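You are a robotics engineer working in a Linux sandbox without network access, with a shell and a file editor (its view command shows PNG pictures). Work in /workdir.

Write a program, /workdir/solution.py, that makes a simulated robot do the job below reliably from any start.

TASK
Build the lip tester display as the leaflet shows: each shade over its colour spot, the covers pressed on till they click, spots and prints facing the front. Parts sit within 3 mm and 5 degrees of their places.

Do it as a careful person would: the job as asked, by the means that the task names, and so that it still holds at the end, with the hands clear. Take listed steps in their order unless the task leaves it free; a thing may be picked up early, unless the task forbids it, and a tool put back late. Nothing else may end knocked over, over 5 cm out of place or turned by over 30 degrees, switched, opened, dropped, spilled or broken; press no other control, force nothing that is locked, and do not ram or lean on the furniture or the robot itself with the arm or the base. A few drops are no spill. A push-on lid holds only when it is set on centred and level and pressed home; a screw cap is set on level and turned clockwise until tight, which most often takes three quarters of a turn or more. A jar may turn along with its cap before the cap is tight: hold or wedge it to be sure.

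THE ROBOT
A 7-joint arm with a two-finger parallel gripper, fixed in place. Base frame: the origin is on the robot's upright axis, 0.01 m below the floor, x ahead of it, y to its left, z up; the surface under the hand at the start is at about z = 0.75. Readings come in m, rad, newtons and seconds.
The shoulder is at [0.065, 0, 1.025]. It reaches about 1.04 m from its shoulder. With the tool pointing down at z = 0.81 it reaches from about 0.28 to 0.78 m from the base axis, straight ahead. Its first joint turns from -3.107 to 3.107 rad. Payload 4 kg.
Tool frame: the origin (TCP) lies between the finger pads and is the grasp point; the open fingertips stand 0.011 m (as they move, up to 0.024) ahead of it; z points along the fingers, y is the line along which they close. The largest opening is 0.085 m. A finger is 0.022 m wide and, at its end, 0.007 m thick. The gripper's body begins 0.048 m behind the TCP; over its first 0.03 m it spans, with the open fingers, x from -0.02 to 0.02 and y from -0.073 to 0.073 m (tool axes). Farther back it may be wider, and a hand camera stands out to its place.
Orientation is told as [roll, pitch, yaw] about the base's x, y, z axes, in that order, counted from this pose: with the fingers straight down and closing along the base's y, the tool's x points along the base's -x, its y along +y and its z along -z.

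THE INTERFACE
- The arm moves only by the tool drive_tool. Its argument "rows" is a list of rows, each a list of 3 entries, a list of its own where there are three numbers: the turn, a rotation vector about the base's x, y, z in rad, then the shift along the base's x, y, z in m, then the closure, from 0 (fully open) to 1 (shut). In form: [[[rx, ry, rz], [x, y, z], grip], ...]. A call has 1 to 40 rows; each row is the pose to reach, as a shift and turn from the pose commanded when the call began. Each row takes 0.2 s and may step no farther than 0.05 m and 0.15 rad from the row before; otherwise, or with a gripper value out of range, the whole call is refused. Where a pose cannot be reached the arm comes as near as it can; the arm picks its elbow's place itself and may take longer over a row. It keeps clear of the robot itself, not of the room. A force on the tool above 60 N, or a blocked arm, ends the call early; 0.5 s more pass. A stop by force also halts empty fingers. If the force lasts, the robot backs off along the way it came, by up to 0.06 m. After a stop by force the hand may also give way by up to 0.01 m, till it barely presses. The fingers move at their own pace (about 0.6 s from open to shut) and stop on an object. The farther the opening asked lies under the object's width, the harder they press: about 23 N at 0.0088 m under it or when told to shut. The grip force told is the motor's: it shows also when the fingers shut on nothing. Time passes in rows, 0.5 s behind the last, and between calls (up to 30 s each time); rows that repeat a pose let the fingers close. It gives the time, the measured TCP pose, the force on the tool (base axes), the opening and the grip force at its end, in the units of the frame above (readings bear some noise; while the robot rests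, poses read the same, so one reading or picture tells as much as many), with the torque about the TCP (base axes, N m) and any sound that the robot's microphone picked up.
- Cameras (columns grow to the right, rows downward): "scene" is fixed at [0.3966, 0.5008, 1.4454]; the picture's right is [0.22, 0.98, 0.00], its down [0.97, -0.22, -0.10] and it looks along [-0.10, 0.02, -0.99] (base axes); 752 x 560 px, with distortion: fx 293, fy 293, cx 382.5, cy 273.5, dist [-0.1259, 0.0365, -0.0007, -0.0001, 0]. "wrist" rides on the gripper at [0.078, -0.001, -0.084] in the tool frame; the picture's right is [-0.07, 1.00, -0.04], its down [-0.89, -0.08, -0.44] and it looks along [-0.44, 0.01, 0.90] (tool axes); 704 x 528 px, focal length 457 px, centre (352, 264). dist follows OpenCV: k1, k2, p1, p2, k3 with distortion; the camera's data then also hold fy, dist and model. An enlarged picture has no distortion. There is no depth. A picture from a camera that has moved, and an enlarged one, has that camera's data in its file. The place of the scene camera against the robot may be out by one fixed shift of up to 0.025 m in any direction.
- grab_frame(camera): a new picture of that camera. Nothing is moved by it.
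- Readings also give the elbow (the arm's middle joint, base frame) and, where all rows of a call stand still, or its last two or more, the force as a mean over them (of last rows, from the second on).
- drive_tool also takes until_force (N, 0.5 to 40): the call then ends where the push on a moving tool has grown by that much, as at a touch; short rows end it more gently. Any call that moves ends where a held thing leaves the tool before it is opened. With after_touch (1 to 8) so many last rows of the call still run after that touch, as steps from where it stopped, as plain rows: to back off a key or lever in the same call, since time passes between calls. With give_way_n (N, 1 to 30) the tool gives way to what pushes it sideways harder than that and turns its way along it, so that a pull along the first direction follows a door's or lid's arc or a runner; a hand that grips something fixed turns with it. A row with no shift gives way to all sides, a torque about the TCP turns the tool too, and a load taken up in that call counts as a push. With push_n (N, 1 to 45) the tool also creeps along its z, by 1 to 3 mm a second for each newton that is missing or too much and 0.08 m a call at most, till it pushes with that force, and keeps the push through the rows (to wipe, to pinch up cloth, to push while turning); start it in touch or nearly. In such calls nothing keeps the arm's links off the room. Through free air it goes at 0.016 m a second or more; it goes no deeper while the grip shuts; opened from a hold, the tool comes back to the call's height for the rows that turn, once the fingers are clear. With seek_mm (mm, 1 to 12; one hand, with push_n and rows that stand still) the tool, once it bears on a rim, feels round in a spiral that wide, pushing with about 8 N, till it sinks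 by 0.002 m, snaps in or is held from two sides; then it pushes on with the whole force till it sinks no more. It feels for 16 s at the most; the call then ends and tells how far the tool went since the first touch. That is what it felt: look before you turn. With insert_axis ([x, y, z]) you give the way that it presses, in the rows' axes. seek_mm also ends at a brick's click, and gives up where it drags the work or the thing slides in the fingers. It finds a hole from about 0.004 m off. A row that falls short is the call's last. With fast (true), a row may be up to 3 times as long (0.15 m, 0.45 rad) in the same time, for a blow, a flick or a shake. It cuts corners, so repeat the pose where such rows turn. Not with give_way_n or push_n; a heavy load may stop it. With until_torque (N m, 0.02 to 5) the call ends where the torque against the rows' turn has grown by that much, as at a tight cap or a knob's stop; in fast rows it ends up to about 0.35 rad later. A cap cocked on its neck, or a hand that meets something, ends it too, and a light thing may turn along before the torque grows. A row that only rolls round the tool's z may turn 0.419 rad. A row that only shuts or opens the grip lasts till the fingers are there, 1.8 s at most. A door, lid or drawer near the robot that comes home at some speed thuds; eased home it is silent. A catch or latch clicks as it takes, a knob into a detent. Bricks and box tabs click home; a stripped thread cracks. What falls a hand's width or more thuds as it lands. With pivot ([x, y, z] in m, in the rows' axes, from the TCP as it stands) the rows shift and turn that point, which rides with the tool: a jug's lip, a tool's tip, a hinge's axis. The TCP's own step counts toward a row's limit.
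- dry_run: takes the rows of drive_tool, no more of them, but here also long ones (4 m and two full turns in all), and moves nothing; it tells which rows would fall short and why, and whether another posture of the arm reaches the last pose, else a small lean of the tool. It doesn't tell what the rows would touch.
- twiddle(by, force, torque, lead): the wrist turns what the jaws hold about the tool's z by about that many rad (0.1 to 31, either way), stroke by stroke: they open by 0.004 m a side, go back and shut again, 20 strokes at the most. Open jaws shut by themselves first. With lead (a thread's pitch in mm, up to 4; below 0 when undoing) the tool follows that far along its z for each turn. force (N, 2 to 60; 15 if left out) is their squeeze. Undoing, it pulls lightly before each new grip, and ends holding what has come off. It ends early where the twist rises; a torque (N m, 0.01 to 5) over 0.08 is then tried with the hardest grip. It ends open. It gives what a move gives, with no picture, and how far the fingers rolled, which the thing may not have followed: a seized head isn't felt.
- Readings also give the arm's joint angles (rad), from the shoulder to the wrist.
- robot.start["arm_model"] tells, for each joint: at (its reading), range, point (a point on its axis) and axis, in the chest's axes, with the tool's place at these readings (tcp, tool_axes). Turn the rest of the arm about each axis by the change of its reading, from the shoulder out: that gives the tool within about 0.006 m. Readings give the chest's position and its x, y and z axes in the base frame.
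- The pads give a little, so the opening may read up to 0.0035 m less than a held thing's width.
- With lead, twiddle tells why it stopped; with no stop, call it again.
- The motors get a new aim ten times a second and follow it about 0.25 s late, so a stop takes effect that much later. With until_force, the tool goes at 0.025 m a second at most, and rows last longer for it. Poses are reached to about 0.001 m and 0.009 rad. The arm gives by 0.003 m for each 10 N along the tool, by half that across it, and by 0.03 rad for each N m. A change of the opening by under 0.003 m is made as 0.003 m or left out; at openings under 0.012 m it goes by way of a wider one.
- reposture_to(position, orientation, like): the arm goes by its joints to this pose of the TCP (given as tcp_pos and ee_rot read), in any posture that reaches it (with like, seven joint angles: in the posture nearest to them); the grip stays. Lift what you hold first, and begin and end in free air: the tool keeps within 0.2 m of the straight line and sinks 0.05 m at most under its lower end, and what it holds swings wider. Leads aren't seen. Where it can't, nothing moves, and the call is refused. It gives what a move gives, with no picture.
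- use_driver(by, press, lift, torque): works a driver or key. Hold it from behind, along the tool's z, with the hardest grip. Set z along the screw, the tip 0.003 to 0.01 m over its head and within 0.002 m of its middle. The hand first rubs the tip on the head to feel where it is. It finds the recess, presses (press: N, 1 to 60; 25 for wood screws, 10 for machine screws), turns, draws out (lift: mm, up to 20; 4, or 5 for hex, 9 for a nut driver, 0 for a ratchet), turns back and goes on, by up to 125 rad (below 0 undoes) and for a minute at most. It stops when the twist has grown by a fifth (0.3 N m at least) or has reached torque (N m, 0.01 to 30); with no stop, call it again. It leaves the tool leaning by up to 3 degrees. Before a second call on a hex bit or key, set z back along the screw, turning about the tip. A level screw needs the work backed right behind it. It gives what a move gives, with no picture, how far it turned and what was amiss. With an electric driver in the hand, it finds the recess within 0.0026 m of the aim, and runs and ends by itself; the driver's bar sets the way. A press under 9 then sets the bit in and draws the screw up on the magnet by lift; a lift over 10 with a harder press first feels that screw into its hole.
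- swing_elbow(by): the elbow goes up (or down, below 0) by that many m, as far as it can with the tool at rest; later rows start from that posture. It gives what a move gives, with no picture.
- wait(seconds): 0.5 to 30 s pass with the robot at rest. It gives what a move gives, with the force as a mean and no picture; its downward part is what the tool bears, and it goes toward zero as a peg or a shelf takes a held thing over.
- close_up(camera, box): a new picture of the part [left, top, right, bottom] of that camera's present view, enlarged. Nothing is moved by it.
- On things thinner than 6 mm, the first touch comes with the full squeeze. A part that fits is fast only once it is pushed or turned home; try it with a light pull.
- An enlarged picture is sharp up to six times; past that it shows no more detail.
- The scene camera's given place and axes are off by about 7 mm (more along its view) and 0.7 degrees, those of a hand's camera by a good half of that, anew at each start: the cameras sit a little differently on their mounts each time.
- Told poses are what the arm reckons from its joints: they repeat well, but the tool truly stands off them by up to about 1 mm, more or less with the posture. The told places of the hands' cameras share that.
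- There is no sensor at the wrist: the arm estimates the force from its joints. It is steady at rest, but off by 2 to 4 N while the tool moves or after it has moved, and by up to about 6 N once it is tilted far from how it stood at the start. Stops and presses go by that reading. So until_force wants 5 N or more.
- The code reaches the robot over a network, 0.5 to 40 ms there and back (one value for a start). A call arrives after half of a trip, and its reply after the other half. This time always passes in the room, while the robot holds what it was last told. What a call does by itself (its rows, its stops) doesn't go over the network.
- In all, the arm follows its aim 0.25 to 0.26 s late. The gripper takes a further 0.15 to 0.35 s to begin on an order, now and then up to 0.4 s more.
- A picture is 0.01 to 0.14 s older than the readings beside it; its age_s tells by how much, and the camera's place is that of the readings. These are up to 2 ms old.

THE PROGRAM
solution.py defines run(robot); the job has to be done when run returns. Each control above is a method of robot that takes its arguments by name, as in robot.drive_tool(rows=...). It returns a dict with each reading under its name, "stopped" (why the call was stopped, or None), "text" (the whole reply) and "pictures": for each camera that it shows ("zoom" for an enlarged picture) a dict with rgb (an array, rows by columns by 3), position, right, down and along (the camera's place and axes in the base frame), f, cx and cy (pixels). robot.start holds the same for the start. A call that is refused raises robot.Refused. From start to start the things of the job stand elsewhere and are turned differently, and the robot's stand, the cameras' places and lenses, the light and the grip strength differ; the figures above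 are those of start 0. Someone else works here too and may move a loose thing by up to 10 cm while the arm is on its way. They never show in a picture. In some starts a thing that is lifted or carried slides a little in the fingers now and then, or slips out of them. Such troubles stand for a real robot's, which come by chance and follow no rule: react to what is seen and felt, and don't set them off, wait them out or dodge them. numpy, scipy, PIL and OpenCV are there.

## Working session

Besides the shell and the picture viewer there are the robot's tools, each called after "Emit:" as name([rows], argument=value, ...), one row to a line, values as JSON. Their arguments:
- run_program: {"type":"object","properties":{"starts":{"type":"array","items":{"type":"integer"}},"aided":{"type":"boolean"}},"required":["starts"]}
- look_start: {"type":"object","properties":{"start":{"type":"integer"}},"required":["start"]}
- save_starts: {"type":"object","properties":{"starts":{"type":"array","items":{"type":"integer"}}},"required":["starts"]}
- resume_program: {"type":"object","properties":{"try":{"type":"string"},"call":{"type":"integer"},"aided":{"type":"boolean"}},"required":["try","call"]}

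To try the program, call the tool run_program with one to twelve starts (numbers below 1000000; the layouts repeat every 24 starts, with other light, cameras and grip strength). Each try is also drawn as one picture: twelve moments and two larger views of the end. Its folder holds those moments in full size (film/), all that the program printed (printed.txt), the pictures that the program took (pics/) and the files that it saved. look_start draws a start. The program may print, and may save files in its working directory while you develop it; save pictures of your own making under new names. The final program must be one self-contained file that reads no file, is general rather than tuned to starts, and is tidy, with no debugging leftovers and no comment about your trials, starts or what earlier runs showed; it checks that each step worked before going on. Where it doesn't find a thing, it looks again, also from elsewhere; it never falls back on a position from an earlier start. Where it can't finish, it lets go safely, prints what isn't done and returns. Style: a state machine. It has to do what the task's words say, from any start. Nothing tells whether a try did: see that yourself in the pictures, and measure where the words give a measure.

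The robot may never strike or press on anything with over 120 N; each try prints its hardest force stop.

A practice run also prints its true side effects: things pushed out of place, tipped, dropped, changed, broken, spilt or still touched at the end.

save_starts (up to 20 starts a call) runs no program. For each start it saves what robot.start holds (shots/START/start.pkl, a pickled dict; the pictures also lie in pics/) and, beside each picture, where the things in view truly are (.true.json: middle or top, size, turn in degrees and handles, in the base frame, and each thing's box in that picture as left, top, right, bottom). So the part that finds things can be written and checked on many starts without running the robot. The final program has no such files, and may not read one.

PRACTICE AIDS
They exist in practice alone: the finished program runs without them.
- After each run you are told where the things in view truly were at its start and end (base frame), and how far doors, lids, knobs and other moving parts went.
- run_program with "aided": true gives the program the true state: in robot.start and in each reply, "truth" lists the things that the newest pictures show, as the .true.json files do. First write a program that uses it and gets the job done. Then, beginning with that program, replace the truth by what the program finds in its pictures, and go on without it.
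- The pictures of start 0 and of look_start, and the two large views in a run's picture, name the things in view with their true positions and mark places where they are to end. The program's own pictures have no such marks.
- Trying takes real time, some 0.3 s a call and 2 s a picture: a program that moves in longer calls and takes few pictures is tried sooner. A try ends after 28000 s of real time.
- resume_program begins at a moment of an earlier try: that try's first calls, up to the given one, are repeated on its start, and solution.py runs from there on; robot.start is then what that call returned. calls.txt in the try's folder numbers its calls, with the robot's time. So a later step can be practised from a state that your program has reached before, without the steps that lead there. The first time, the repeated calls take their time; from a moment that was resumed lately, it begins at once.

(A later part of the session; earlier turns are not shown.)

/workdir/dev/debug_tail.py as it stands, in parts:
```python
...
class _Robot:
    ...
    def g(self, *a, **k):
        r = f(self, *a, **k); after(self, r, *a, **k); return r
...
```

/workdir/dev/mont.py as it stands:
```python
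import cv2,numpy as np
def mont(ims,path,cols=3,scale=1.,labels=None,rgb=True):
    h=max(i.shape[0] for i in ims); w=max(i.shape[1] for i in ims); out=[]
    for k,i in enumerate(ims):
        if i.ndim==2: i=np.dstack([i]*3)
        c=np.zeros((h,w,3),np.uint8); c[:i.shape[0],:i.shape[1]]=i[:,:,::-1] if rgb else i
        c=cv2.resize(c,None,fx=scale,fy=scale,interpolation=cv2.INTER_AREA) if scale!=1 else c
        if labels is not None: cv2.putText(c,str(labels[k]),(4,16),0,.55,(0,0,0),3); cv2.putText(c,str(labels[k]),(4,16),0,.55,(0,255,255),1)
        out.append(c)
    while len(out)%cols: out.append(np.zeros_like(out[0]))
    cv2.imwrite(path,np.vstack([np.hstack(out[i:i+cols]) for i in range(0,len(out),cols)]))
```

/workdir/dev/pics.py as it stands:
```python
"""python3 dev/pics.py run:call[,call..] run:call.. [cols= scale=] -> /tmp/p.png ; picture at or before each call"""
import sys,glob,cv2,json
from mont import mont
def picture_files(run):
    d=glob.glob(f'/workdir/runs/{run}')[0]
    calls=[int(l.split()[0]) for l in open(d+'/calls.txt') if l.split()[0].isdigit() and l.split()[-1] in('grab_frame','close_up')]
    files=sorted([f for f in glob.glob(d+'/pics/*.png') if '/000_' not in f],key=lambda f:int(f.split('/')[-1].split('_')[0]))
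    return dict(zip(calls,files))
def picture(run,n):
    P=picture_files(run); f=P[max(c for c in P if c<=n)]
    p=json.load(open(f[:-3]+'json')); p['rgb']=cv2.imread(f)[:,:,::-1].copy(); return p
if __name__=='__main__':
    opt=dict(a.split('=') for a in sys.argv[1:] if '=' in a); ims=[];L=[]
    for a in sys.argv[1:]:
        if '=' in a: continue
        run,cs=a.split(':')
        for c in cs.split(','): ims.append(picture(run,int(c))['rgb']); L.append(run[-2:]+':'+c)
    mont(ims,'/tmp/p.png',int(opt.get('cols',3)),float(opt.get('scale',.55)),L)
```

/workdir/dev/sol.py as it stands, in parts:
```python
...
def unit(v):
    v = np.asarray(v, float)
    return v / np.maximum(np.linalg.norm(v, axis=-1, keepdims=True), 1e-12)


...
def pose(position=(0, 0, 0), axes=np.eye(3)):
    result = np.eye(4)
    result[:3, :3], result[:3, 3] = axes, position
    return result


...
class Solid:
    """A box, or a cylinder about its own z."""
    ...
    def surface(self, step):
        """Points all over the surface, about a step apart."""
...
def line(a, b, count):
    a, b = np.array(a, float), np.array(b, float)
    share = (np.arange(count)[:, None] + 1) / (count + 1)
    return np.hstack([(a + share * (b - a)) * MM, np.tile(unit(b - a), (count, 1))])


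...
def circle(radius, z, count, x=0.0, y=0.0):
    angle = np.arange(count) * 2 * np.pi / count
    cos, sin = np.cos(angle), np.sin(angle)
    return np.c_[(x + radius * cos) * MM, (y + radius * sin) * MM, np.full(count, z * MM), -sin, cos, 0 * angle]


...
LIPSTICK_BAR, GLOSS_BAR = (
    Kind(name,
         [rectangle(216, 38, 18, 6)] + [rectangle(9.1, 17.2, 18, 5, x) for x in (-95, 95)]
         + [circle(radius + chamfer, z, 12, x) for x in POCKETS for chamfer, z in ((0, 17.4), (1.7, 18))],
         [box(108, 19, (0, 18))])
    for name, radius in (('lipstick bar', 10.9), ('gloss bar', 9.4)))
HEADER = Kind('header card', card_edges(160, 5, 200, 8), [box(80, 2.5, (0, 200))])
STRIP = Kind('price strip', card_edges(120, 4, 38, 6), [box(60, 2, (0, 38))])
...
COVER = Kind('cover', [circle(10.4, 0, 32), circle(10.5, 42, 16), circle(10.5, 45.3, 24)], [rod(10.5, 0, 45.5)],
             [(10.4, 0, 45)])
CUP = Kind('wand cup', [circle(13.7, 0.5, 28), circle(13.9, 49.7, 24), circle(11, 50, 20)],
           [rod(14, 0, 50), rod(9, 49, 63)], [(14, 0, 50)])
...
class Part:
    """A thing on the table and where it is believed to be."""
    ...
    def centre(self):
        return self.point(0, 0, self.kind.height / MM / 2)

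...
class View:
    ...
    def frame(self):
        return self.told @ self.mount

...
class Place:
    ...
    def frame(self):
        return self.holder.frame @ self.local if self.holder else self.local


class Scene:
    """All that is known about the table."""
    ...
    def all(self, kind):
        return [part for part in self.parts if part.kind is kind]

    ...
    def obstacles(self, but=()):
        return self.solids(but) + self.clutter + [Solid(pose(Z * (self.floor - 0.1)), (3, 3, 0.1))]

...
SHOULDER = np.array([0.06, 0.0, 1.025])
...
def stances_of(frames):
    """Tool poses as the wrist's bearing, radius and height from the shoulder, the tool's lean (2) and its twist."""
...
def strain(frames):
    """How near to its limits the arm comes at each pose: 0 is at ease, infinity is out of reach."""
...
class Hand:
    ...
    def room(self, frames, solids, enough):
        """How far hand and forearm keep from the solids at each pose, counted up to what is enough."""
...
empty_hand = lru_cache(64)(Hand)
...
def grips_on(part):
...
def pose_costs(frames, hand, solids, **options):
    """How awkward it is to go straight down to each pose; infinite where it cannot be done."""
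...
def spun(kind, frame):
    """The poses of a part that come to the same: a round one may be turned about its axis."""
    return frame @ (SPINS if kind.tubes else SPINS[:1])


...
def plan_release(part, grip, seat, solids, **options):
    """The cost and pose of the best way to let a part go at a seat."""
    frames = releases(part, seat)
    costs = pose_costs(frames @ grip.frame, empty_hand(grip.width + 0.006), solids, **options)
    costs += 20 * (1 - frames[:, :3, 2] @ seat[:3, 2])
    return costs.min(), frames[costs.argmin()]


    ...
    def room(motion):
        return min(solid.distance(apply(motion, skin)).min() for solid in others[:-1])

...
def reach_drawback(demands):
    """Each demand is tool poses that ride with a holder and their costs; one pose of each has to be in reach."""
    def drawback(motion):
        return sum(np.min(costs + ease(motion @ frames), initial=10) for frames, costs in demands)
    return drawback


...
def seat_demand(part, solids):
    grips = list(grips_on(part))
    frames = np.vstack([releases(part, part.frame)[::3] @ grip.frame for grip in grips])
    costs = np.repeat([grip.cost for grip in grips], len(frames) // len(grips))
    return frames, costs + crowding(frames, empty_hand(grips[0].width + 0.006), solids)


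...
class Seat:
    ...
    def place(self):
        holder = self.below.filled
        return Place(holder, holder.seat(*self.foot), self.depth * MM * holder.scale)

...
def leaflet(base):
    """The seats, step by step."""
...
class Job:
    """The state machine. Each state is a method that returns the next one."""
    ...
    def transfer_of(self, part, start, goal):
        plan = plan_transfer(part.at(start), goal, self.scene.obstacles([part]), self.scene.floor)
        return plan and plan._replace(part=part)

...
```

```bash
cd /workdir && awk '$1>=126 && $1<=200' runs/020_start4/log.txt | cut -c1-230; sed -n 128,155p runs/020_start4/calls.txt
```

```text
 127  209   refit inspect cover lying 3 0.85 d [-0.1 -0.3 -0. ] -
 127  209   study cover [472.1 264.3 771.8] None -
 127  209 CHOOSE side panel (95, 10, 8)  cost 1.0 width 8 tilt 16 [ 0.  21.4 78.7] lean 0
 129  214   refit approach side panel  1 0.84 d [-0.3  0.2  0. ] err[-0.9  0.5  0.3] yaw 0.6 tilt 0
 132  217   refit pick side panel  1 0.91 d [-0.1 -0.9  0. ] err[-1.  -0.4  0.3] yaw 1.5 tilt 0
 134  221   picked gap 7.6 q [ 1.2  1.1  0.   0.6 -0.3  1.4 -1.8]
 136  228   in hand: belief err[0.8 0.4 0.5] yaw -0.0 tilt 0 | fit 0.90 [-0.2  0.1  1.8] -0.0 err[ 0.5  0.3 -1.3] yaw -0.0 tilt 0
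 136  228   refit align display base  1 0.85 d [ 0.5 -0.6  0.1] err[0.6 0.1 0.3] yaw 0.0 tilt 0
 140  235   in hand: belief err[ 0.2  0.4 -0.6] yaw -0.3 tilt 0 | fit 0.77 [12.1 -9.2 -0.2] -14.3 err[-3.9  0.6  2.2] yaw -0.3 tilt 0
 140  235    down [ 0.4 -0.1  0.9] F [-2.1, 1.5, 0.5] q [ 1.1  1.  -0.3  1.   0.5  1.3  1. ]
 140  235 TROUBLE insert the side panel does not go into its place -> recover tcp [340.4 553.7 832.3] gap 7.6
 145  245   look_over 2 [('ide panel', [200, 596, 979], -20.0, 32)]
 145  245   refit follow display base  2 0.75 d [-0.2  0.2  0.1] err[-0.1  0.9  0.3] yaw -0.3 tilt 0
 145  245   refit follow display base  2 0.75 d [-0.2  0.2  0.1] err[-0.1  0.9  0.3] yaw -0.3 tilt 0
 145  245   refit follow display base  2 0.55 d [-2.3 -0.   0. ] err[6.8 9.7 0.3] yaw -0.3 tilt 0
 145  245   refit follow display base  2 0.53 d [ 0.  -1.9  0.1] err[ -8.9 -10.2   0.3] yaw -0.3 tilt 0
 147  249   in hand: belief err[-3.6  0.7  1.9] yaw -0.2 tilt 14 | fit 0.70 [-31.6  24.8   5.4] 31.5 err[14.5  0.6  2.3] yaw -0.2 tilt 14
 147  249 TROUBLE align the side panel has slid in the fingers -> recover tcp [344.6 551.2 893.8] gap 7.6
 151  256   look_over 2 [('ide panel', [201, 597, 978], -19.0, 31)]
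 151  256   refit follow display base  2 0.94 d [0.2 0.  0.1] err[0.1 0.9 0.4] yaw -0.2 tilt 0
 151  256   refit follow display base  2 0.95 d [0.2 0.  0.1] err[0.1 0.9 0.3] yaw -0.2 tilt 0
 151  256   refit follow display base  2 0.59 d [0.3 2.5 0.1] err[ 9.2 12.4  0.3] yaw -0.3 tilt 0
 151  256   refit follow display base  2 0.61 d [ 0.5 -2.1  0.1] err[ -8.6 -10.2   0.3] yaw -0.2 tilt 0
 153  261   in hand: belief err[14.2  0.2  1.8] yaw -0.3 tilt 17 | fit 0.90 [ 16.6 -13.3  13.8] -18.1 err[ 1.   0.2 -3.4] yaw -0.3 tilt 17
 153  261 TROUBLE align the side panel has slid in the fingers -> recover tcp [340.3 553.6 888.8] gap 7.6
 157  268   look_over 2 [('ide panel', [299, 583, 1000], -9.0, 51)]
 157  268   refit follow panel rack  2 0.97 d [ 0.3 -0.   0. ] -
 157  268   refit follow panel rack  2 0.97 d [0.2 0.  0.2] -
 157  268   refit follow panel rack  2 0.66 d [1.3 3.1 0.2] -
 157  268   refit follow panel rack  2 0.60 d [-0.8 -4.2  0.2] -
 159  273   in hand: belief err[ 0.1  0.  -2.9] yaw -0.4 tilt 1 | fit 0.81 [ 35.1 -23.6   6.2] 41.8 err[15.   0.3 -2.2] yaw -0.4 tilt 1
 159  273 TROUBLE align the side panel has slid in the fingers -> recover tcp [215.7 692.8 882.1] gap 7.6
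 163  282   look_over 2 [('ide panel', [300, 584, 1000], -9.0, 52)]
 163  282   refit follow panel rack  2 0.97 d [-0.1  0.1  0. ] -
 163  282   refit follow panel rack  2 0.97 d [-0.2  0.1  0.2] -
 163  282   refit follow panel rack  2 0.64 d [0.9 0.3 0.2] -
 163  282   refit follow panel rack  2 0.60 d [-1.1 -4.   0.1] -
 165  288   in hand: belief err[14.7  0.2 -1.5] yaw -0.4 tilt 41 | fit 0.81 [-29.5  20.2  23.7] -42.0 err[-0.2 -0.4 -2.3] yaw -0.4 tilt 41
 165  288 TROUBLE align the side panel has slid in the fingers -> recover tcp [224.1 687.  874.4] gap 7.6
 169  297   look_over 2 [('ide panel', [299, 584, 1000], -9.0, 51)]
 169  297   refit follow panel rack  2 0.97 d [-0.1  0.3  0. ] -
 169  297   refit follow panel rack  2 0.97 d [-0.2  0.3  0.2] -
 169  297   refit follow panel rack  2 0.63 d [-0.2  1.7  0.2] -
 169  297   refit follow panel rack  2 0.58 d [-1.1 -3.8  0.1] -
 171  303   in hand: belief err[-0.3 -0.2 -2.5] yaw -0.3 tilt 1 | fit 0.79 [-0.2  0.1  0.1] 0.0 err[-0.5 -0.2 -2.5] yaw -0.3 tilt 1
 171  303   refit align panel rack  1 0.90 d [-0.3 -0.1  0. ] -
 174  308    seek [ 1.   0.7 20.9]
 175  315    !! drive_tool stopped in row 2: it sank and bears again, or is held from two sides; the commanded pose is now the measured one None  [1.26, 1.131, 0.129, 0.688, -0.408, 1.293, -1.688]
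 176  315   in hand: belief err[-0.2 -0.8 -3. ] yaw 0.4 tilt 1 | fit 0.78 [-9.4  6.2  8.7] -15.3 err[-2.3 -0.7 -9.7] yaw 0.4 tilt 1
 176  315    down [ 3.9 -1.6  2.1] F [-1.9, -0.9, 1.9] q [ 1.3  1.1  0.1  0.7 -0.4  1.3 -1.7]
 176  315 TROUBLE insert the side panel does not go into its place -> recover tcp [219.9 690.3 829.7] gap 7.6
 181  325   look_over 2 [('ide panel', [200, 597, 979], -19.0, 32)]
 181  325   refit follow display base  2 0.93 d [-0.1 -0.1  0.1] err[0.  0.8 0.5] yaw -0.2 tilt 0
 181  325   refit follow display base  2 0.94 d [-0.  -0.1  0.1] err[0.1 0.8 0.3] yaw -0.2 tilt 0
 181  325   refit follow display base  2 0.57 d [0.  2.4 0.1] err[ 9.2 12.3  0.3] yaw -0.2 tilt 0
 181  325   refit follow display base  2 0.59 d [ 0.2 -2.3  0.1] err[ -8.7 -10.4   0.3] yaw -0.2 tilt 0
 183  329   in hand: belief err[-0.7  0.1 -9.8] yaw -0.3 tilt 16 | fit 0.70 [-34.4  27.5   5.9] 42.9 err[14.6  0.4 -4.4] yaw -0.3 tilt 16
 183  329 TROUBLE align the side panel has slid in the fingers -> recover tcp [233.1 403.3 882.3] gap 7.6
 187  337   look_over 2 [('ide panel', [200, 597, 978], -20.0, 32)]
 187  337   refit follow display base  2 0.91 d [-0.1 -0.2 -0. ] err[-0.1  0.7  0.4] yaw -0.2 tilt 0
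 187  337   refit follow display base  2 0.92 d [-0.  -0.2  0. ] err[0.  0.6 0.2] yaw -0.2 tilt 0
 187  337   refit follow display base  2 0.56 d [-0.   2.3  0. ] err[ 9.  12.1  0.2] yaw -0.2 tilt 0
 187  337   refit follow display base  2 0.60 d [ 0.2 -2.3  0. ] err[ -8.8 -10.5   0.2] yaw -0.2 tilt 0
 189  342   in hand: belief err[13.6 -0.5 -3.9] yaw -0.0 tilt 27 | fit 0.87 [ 26.6 -21.1  12.7] -35.9 err[ 3.6 -0.8 -1.2] yaw -0.0 tilt 27
 189  342 TROUBLE align the side panel has slid in the fingers -> recover tcp [225.3 410.  880.1] gap 7.6
 193  350   look_over 2 [('ide panel', [200, 597, 978], -20.0, 32)]
 193  350   refit follow display base  2 0.95 d [-0.   0.1  0.1] err[-0.1  0.8  0.5] yaw -0.2 tilt 0
 193  350   refit follow display base  2 0.97 d [0.  0.1 0.1] err[-0.   0.8  0.3] yaw -0.2 tilt 0
 193  350   refit follow display base  2 0.57 d [-2.9 -1.3  0.1] err[6.  8.4 0.3] yaw -0.2 tilt 0
 193  350   refit follow display base  2 0.60 d [ 0.2 -2.2  0.1] err[ -8.8 -10.5   0.3] yaw -0.2 tilt 0
 195  354   in hand: belief err[ 4.  -0.  -0.5] yaw -0.2 tilt 9 | fit 0.88 [ 0.2 -0.   0. ] -0.0 err[ 3.8  0.1 -0.5] yaw -0.2 tilt 9
 195  354   refit align display base  1 0.91 d [ 0.4 -0.4  0. ] err[0.3 0.4 0.5] yaw -0.2 tilt 0
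 199  360   in hand: belief err[ 3.8  0.8 -1.7] yaw -0.4 tilt 9 | fit 0.91 [-0.1 -0.2 -0. ] -0.0 err[ 3.9  0.6 -1.7] yaw -0.4 tilt 9
 199  360    down [ 0.3 -0.6  7.2] F [-0.5, 0.5, 0.6] q [ 0.9  0.6 -0.5  1.8  0.5  0.9  0.8]
128 214.0 s drive_tool
129 214.0 s grab_frame
130 214.8 s drive_tool
131 217.7 s drive_tool
132 217.7 s grab_frame
133 219.1 s drive_tool
134 221.1 s drive_tool
135 228.9 s drive_tool
136 228.9 s grab_frame
137 230.2 s drive_tool
138 232.1 s drive_tool
139 235.4 s drive_tool
140 235.5 s grab_frame
141 237.9 s drive_tool
142 242.3 s drive_tool
143 242.3 s close_up
144 245.0 s drive_tool
145 245.1 s close_up
146 249.5 s drive_tool
147 249.5 s grab_frame
148 254.1 s drive_tool
149 254.1 s close_up
150 256.8 s drive_tool
151 256.8 s close_up
152 261.2 s drive_tool
153 261.2 s grab_frame
154 265.8 s drive_tool
155 265.8 s close_up
```

```bash
cd /workdir && awk '$1>=385 && $1<=475' runs/020_start0/log.txt | grep -v "refit follow\|refit review" | cut -c1-200; grep -n "snap" runs/020_start*/log.txt | cut -c1-80
```

```text
 387  609   in hand: belief err[ 0.  -0.1 -0.1] yaw - tilt 0 | fit 0.90 [-0.9 -3.6  0.8] -3.3 err[-1.1 -0.  -0.9] yaw - tilt 0
 387  609    down [-0.3  0.1  0.6] F [-0.5, -1.8, -1.1] q [ 0.6  0.8 -0.2  1.1  0.2  1.2  0.5]
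 390  612   refit check lip gloss  1 0.87 d [0.1 1.6 0. ] err[ 0.1  0.  -0.6] yaw - tilt 0
 390  612 CHOOSE cover (0, 0, 28)  cost 0.1 width 22 tilt 0 [ 0.   0.  49.2] lean 0
 392  616   refit approach cover  1 0.75 d [ 0.2  0.  -0. ] -
 395  619   refit pick cover  1 0.89 d [-0.3  0.2  0. ] -
 397  622   picked gap 21.6 q [ 0.2  0.7  0.   1.5 -0.   1.   0.1]
 399  627   in hand: belief - | fit 0.88 [-0.5  0.2  0. ] 0.0 -
 399  627   refit align lipstick  1 0.76 d [-0.4 -0.   0. ] err[-0.3  0.6 -0.1] yaw - tilt 0
 403  634   in hand: belief - | fit 0.90 [-0.2 -0.3  0. ] 0.0 -
 403  634    down [0.4 0.7 1.5] F [-0.1, -0.8, 0.8] q [ 0.8  1.  -0.1  0.8  0.1  1.4 -0.1]
 407  638   refit press cover  1 0.91 d [-0.4 -0.7  0. ] -
 412  645    !! drive_tool None snap  [0.817, 0.977, -0.103, 0.752, 0.082, 1.407, -0.099]
 415  647   refit check cover  1 0.87 d [ 0.7  0.2 -0. ] -
 415  647 CHOOSE cover (0, 0, 28)  cost 0.4 width 22 tilt 0 [ 0.   0.  49.2] lean 0
 417  652   refit approach cover  1 0.62 d [-0.2 -0.3 -0. ] -
 420  656   refit pick cover  1 0.85 d [0.2 0.2 0. ] -
 422  659   picked gap 21.6 q [ 0.4  0.6 -0.   1.7  0.   0.9 -0.1]
 424  663   in hand: belief - | fit 0.84 [-0.7 -0.1  0. ] -0.0 -
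 424  663   refit align lipstick  1 0.77 d [0.6 0.5 0. ] err[ 0.  -0.  -0.1] yaw - tilt 0
 427  670    !! drive_tool stopped in row 19: the force on the tool changed by as much as was asked; the commanded pose now lies on the row's line, as far along as the tool got snap  [0.768, 0.965, -0
 428  670   in hand: belief - | fit 0.90 [-0.1  0.2  0. ] 0.0 -
 428  670    down [0.5 0.5 1. ] F [0.8, -1.9, 0.2] q [ 0.8  1.  -0.1  0.8  0.1  1.3 -0.3]
 432  675   refit press cover  1 0.89 d [ 0.4 -0.7  0. ] -
 446  691 TROUBLE press the cover did not click -> recover tcp [513.3 461.7 941.6] gap 0.0
 452  699   look_over 3 []
 456  704   refit inspect cover  2 0.93 d [0.6 0.8 0.2] -
 458  706   refit press cover  1 0.86 d [-0.2 -0.7  0. ] -
 472  722 TROUBLE press the cover did not click -> recover tcp [514.3 462.4 941. ] gap 0.0
runs/020_start0/log.txt:210: 412  645    !! drive_tool None snap  [0.817, 0.977,
runs/020_start0/log.txt:218: 427  670    !! drive_tool stopped in row 19: the fo
runs/020_start0/log.txt:358: 574  850    !! drive_tool stopped in row 18: the fo
runs/020_start0/log.txt:423: 656  951    !! drive_tool stopped in row 19: the fo
runs/020_start1/log.txt:218: 421  686    !! drive_tool None snap  [0.843, 0.946,
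runs/020_start1/log.txt:229: 446  726    !! drive_tool None snap  [0.857, 0.904,
runs/020_start1/log.txt:240: 473  767    !! drive_tool None snap  [0.864, 0.794,
runs/020_start5/log.txt:293: 497  784    !! drive_tool None snap  [0.96, 1.051, 
runs/020_start5/log.txt:304: 526  828    !! drive_tool None snap  [0.953, 1.016,
runs/020_start5/log.txt:315: 554  869    !! drive_tool None snap  [0.941, 0.925,
runs/020_start5/log.txt:327: 583  927    !! drive_tool None snap  [0.937, 0.845,
```

View /workdir/runs/020_start0/film.png

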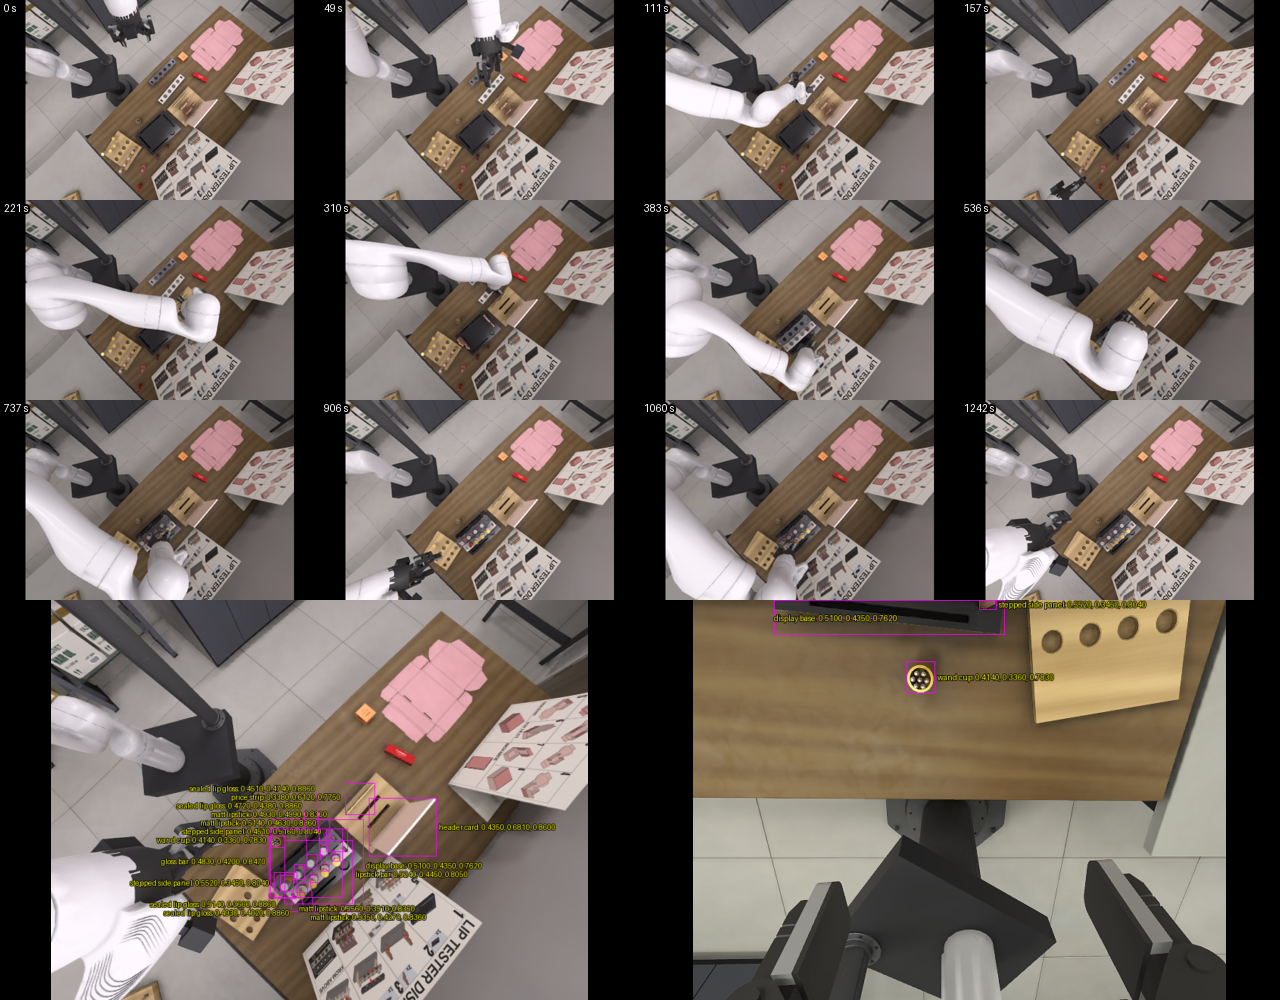

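```bash
cd /workdir && cat > dev/st.py <<'EOF'
"""load a saved state of a run as an offline Job"""
import sys,glob,pickle,time
from sol import *
import sol
np.set_printoptions(precision=3,suppress=True,linewidth=200)
KINDS={k.name:k for k in vars(sol).values() if isinstance(k,Kind)}
def load(run,call):
    S=pickle.load(open(glob.glob(f'/workdir/runs/{run}')[0]+'/states.pkl','rb'))
    return job_from(S[max(c for c in S if c<=call)])
def job_from(s):
    P=[Part(KINDS[n],f,s['scale']) for n,f,c,h in s['parts']]
    for p,(n,f,c,h) in zip(P,s['parts']): p.colour=c; p.holder=None if h is None else P[h]
    sc=Scene(P[0]); sc.parts=P; sc.floor=s['floor']; sc.clutter=[Solid(*c) for c in s['clutter']]; sc.vacant=s['vacant']
    j=Job.__new__(Job); j.scene=sc; j.steps=leaflet(sc.base); j.tries=Counter(); j.homes={P[i]:f for i,f in s['homes'].items()}; j.parking=False
    for seat,i in zip(j.seats,s['seats']): seat.part=None if i is None else P[i]
    j.tool=s['tool']
    return j
def draw(sc,path='/tmp/p.png',extra=(),s=900):
    im=np.full((s,s,3),255,np.uint8); c=sc.base.centre[:2]
    px=lambda p:np.round(((p[:,:2]-c)[:,::-1])*s/0.9+s/2).astype(int)
    for so,col in [(x,(0,0,0)) for x in sc.solids()]+[(x,(0,0,255)) for x in sc.clutter]+[(x,(255,0,0)) for x in extra]:
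        p=so.surface(0.008 if so.radius<.2 else .03); cv2.polylines(im,[cv2.convexHull(px(p))],True,col,1)
    cv2.circle(im,tuple(px(SHOULDER[None])[0]),6,(0,150,0),-1); cv2.line(im,tuple(px(SHOULDER[None])[0]),(s//2,s//2),(0,200,0),1); cv2.imwrite(path,im)
EOF
cd dev && export OMP_NUM_THREADS=1 && cat > /tmp/a.py <<'EOF'
from st import *
j=load('020_start0',751); sc=j.scene
print([ (p.kind.name,p.centre) for p in sc.all(CUP)])
seat=[s for s in j.seats if s.kind is CUP][0]; cup=sc.all(CUP)[0]
for solids,name in ((sc.obstacles([cup]),'all'),(sc.solids([cup]),'noclutter'),([], 'none')):
    print(name,sorted(round(plan_release(cup,g,seat.place.frame,solids)[0]+g.cost,2) for g in grips_on(cup))[:6])
draw(sc)
j=load('020_start0',200); sc=j.scene; j.seat=j.steps[3][0]
last = [seat for seat in j.seats if seat.kind in (CUP, STRIP, HEADER)]
built = [sc.base] + [seat.filled for seat in j.seats if seat not in last]
for seat in last:
    d=[seat_demand(seat.filled, [solid for part in built for solid in part.solids()])]
    print(seat.kind.name,[round(reach_drawback(d)(pose(unit((SHOULDER-sc.base.centre)*[1,1,0])*k)),2) for k in (0,.01,.02,.03,.04)])
EOF
PYTHONPATH=. python3 /tmp/a.py
```

```text
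Traceback (most recent call last):
  File "/tmp/a.py", line 1, in <module>
    from st import *
  File "/workdir/dev/st.py", line 3, in <module>
    from sol import *
  File "/workdir/dev/sol.py", line 13, in <module>
    import cv2
ModuleNotFoundError: No module named 'cv2'
```

View /tmp/p.png

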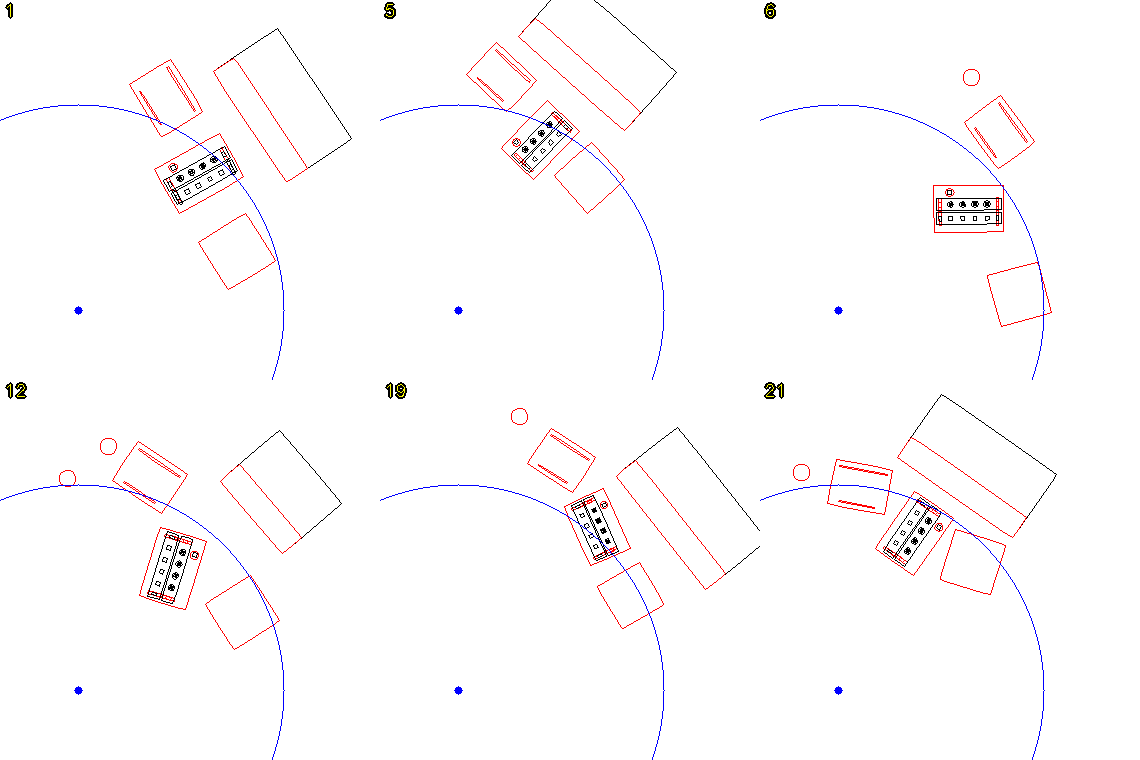

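```bash
cd /workdir/dev && export OMP_NUM_THREADS=1 && cp /tmp/a.py a.py && python3 a.py
```

```text
[('wand cup', array([0.414, 0.336, 0.782]))]
all [np.float64(0.54), np.float64(0.62), np.float64(0.71), np.float64(0.96), np.float64(inf), np.float64(inf)]
noclutter [np.float64(0.54), np.float64(0.62), np.float64(0.71), np.float64(0.96), np.float64(inf), np.float64(inf)]
none [np.float64(0.1), np.float64(0.21), np.float64(0.29), np.float64(0.3), np.float64(0.31), np.float64(0.36)]
wand cup [np.float64(0.49), np.float64(0.22), np.float64(0.08), np.float64(0.05), np.float64(0.05)]
price strip [np.float64(1.08), np.float64(1.08), np.float64(1.08), np.float64(1.08), np.float64(1.07)]
header card [np.float64(0.07), np.float64(0.07), np.float64(0.07), np.float64(0.07), np.float64(0.07)]
```

```bash
cd /workdir/dev && export OMP_NUM_THREADS=1 && cat > a.py <<'EOF'
from st import *
j=load('020_start0',751); sc=j.scene
seat=[s for s in j.seats if s.kind is CUP][0]; cup=sc.all(CUP)[0]
_r=sol.route
def r(a,b,h,so,fl):
    w=_r(a,b,h,so,fl); print('route',w is not None,stances_of(np.array([a,b])),h.room(np.array([a,b]),so,.02),strain(np.array([a,b]))); return w
sol.route=r
print(j.transfer_of(cup,cup.frame,seat.place.frame))
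draw(sc)
EOF
python3 a.py
```

```text
None
```

```bash
cd /workdir/dev && export OMP_NUM_THREADS=1 && cat > a.py <<'EOF'
from st import *
j=load('020_start0',751); sc=j.scene
seat=[s for s in j.seats if s.kind is CUP][0]; cup=sc.all(CUP)[0]
so=sc.obstacles([cup])
for g in grips_on(cup):
    c=plan_release(cup,g,seat.place.frame,so)[0]
    if c<9:
        picks=spun(CUP,cup.frame)@g.frame; h=empty_hand(g.width+.006)
        print(g.frame[:3,2:].T.ravel(),c,h.room(picks[:1],cup.solids(),.003),pose_costs(picks,h,so).min())
print([(c.centre,c.half) for c in sc.clutter])
EOF
python3 a.py
```

```text
[ 0.     0.    -1.     0.     0.     0.053] 0.5404776248138657 [0.003] inf
[ 0.     0.    -1.     0.     0.     0.059] 0.5060812565424923 [0.003] inf
[ 0.     0.    -1.     0.     0.     0.066] 0.5576491121550803 [0.003] inf
[-0.087  0.    -0.996  0.001  0.     0.066] 0.12252783819162247 [0.003] inf
[(array([0.752, 0.578, 0.913]), array([0.23 , 0.215, 0.031])), (array([0.064, 0.7  , 0.761]), array([0.028, 0.028, 0.011])), (array([0.414, 0.336, 0.779]), array([0.028, 0.028, 0.029])), (array([0.222, 0.78 , 0.76 ]), array([0.028, 0.028, 0.01 ]))]
```

View /tmp/p.png

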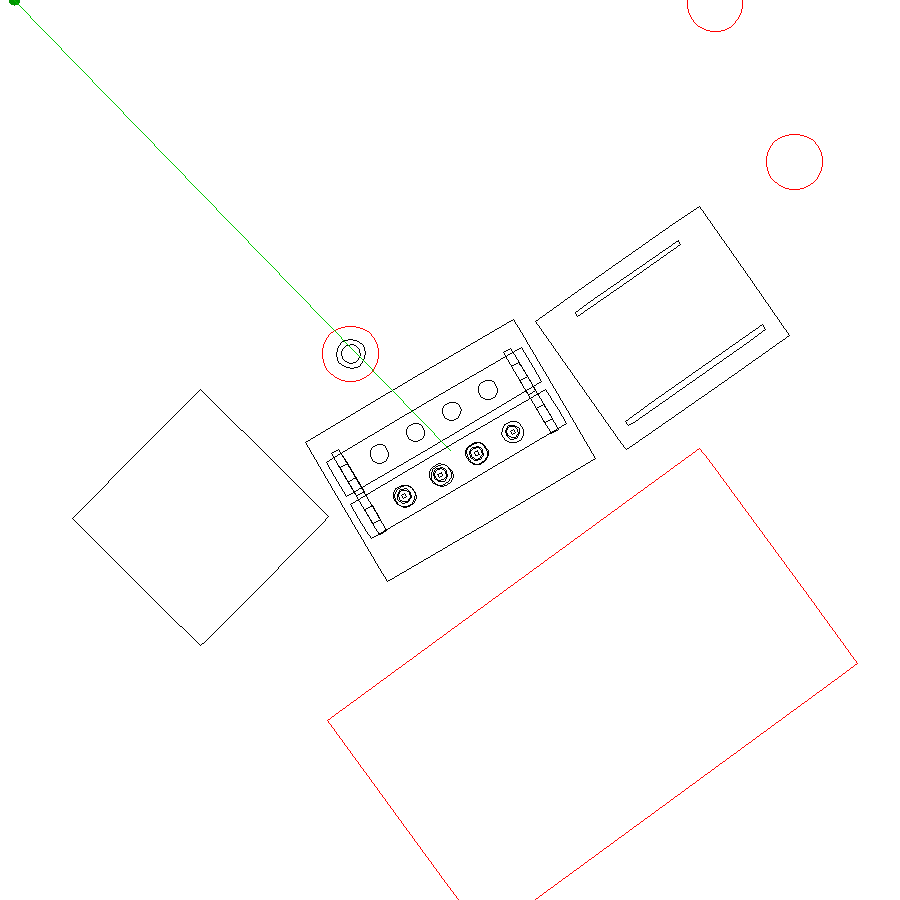

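```bash
cd /workdir/dev && export OMP_NUM_THREADS=1 && cat > a.py <<'EOF'
from st import *
j=load('020_start1',476); sc=j.scene
for p in sc.all(COVER): print(p.centre,p.axis,p.holder and p.holder.kind.name)
draw(sc,'/tmp/a.png',s=600)
j=load('020_start2',216); sc=j.scene
for p in sc.all(GLOSS_BAR): print(p.centre,p.axis,p.holder and p.holder.kind.name)
draw(sc,'/tmp/b.png',s=600)
EOF
python3 a.py; awk '$1>=176 && $1<=216' ../runs/020_start2/log.txt | grep -v "refit follow\|refit review" | cut -c1-200; python3 pics.py 020_start2:181,187,189,200,207,209 020_start1:125,127,129; python3 -c "
import cv2,numpy as np
a=np.hstack([cv2.imread('/tmp/a.png'),cv2.imread('/tmp/b.png')]);p=cv2.imread('/tmp/p.png');a=cv2.resize(a,(p.shape[1],p.shape[1]//2),interpolation=cv2.INTER_AREA);cv2.imwrite('/tmp/p.png',np.vstack([p,a]))"
```

```text
[0.513 0.502 0.85 ] [0. 0. 1.] lipstick
[0.438 0.46  0.85 ] [0. 0. 1.] lipstick
[0.475 0.481 0.85 ] [0. 0. 1.] lipstick
[0.521 0.312 0.755] [ 0.12  -0.993  0.009] None
[0.279 0.611 0.742] [0. 0. 1.] None
 176  282   refit check lipstick bar  1 0.95 d [ 0.6 -0.5  0.1] err[0.3 0.7 0.1] yaw -0.3 tilt 0
 176  282 CHOOSE gloss bar (0, 31.5, 84)  cost 0.1 width 40 tilt 0 [ 0.   0.  26.2] lean 0
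 178  288   refit approach gloss bar  1 0.97 d [-0.5 -0.6  0. ] err[-1.9  0.   0.1] yaw -0.0 tilt 0
 181  293   refit pick gloss bar  1 0.95 d [-0.2  0.2 -0.2] err[-2.1  0.2 -0.1] yaw -0.0 tilt 0
 183  296   picked gap 40.0 q [ 1.1  1.  -0.4  1.   0.4  1.2  0.7]
 184  298    !! drive_tool stopped in row 4: the held thing left the tool; the commanded pose is now the measured one None  [1.065, 0.962, -0.419, 0.993, 0.361, 1.251, 0.576]
 184  298 NOTE forget gloss bar [267.6 594.  844.1] 0.96
 184  298 TROUBLE carry the gloss bar slipped out of the fingers -> recover tcp [267.6 594.  860.9] gap 0.0
 190  305   look_over 3 []
 194  312   refit inspect gloss bar  2 0.97 d [-0.4  0.2  0.1] err[-0.8  1.   0. ] yaw -179.9 tilt 0
 196  314   study gloss bar [267.2 606.  742. ] [[147.0, 64.0, 27.0], [150.0, 80.0, 97.0], [124.0, 33.0, 30.0], [136.0, 94.0, 47.0]] err[-0.8  1.   0. ] yaw 0.1 tilt 0
 196  314 CHOOSE gloss bar (0, 31.5, 84)  cost 0.2 width 40 tilt 0 [ 0.   0.  26.2] lean 0
 198  318   refit approach gloss bar  1 0.96 d [-0.2 -0.7  0. ] err[-1.1  0.3  0.1] yaw 0.2 tilt 0
 201  322   refit pick gloss bar  1 0.96 d [-0.1 -0.1 -0.1] err[-1.2  0.2  0. ] yaw 0.2 tilt 0
 203  325    !! drive_tool stopped in row 7: the held thing left the tool; the commanded pose is now the measured one None  [1.031, 1.063, -0.541, 0.983, 0.508, 1.21, 0.737]
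 203  325   picked gap 29.5 q [ 1.   1.1 -0.5  1.   0.5  1.2  0.7]
 204  334 NOTE forget gloss bar [410.9 381.6 884.7] 0.97
 204  334 TROUBLE carry the gloss bar slipped out of the fingers -> recover tcp [410.9 381.6 901.5] gap 0.0
 210  342   look_over 3 []
 214  349   refit inspect gloss bar  2 0.97 d [-0.4  0.4  0.1] err[-1.2  0.6  0.1] yaw 0.2 tilt 0
 216  352   study gloss bar [278.8 610.6 742.1] [[144.0, 64.0, 28.0], [150.0, 80.0, 96.0], [118.0, 33.0, 29.0], [129.0, 90.0, 45.0]] err[-1.2  0.6  0.1] yaw 0.2 tilt 0
 216  352 NOTE regrip False False
```

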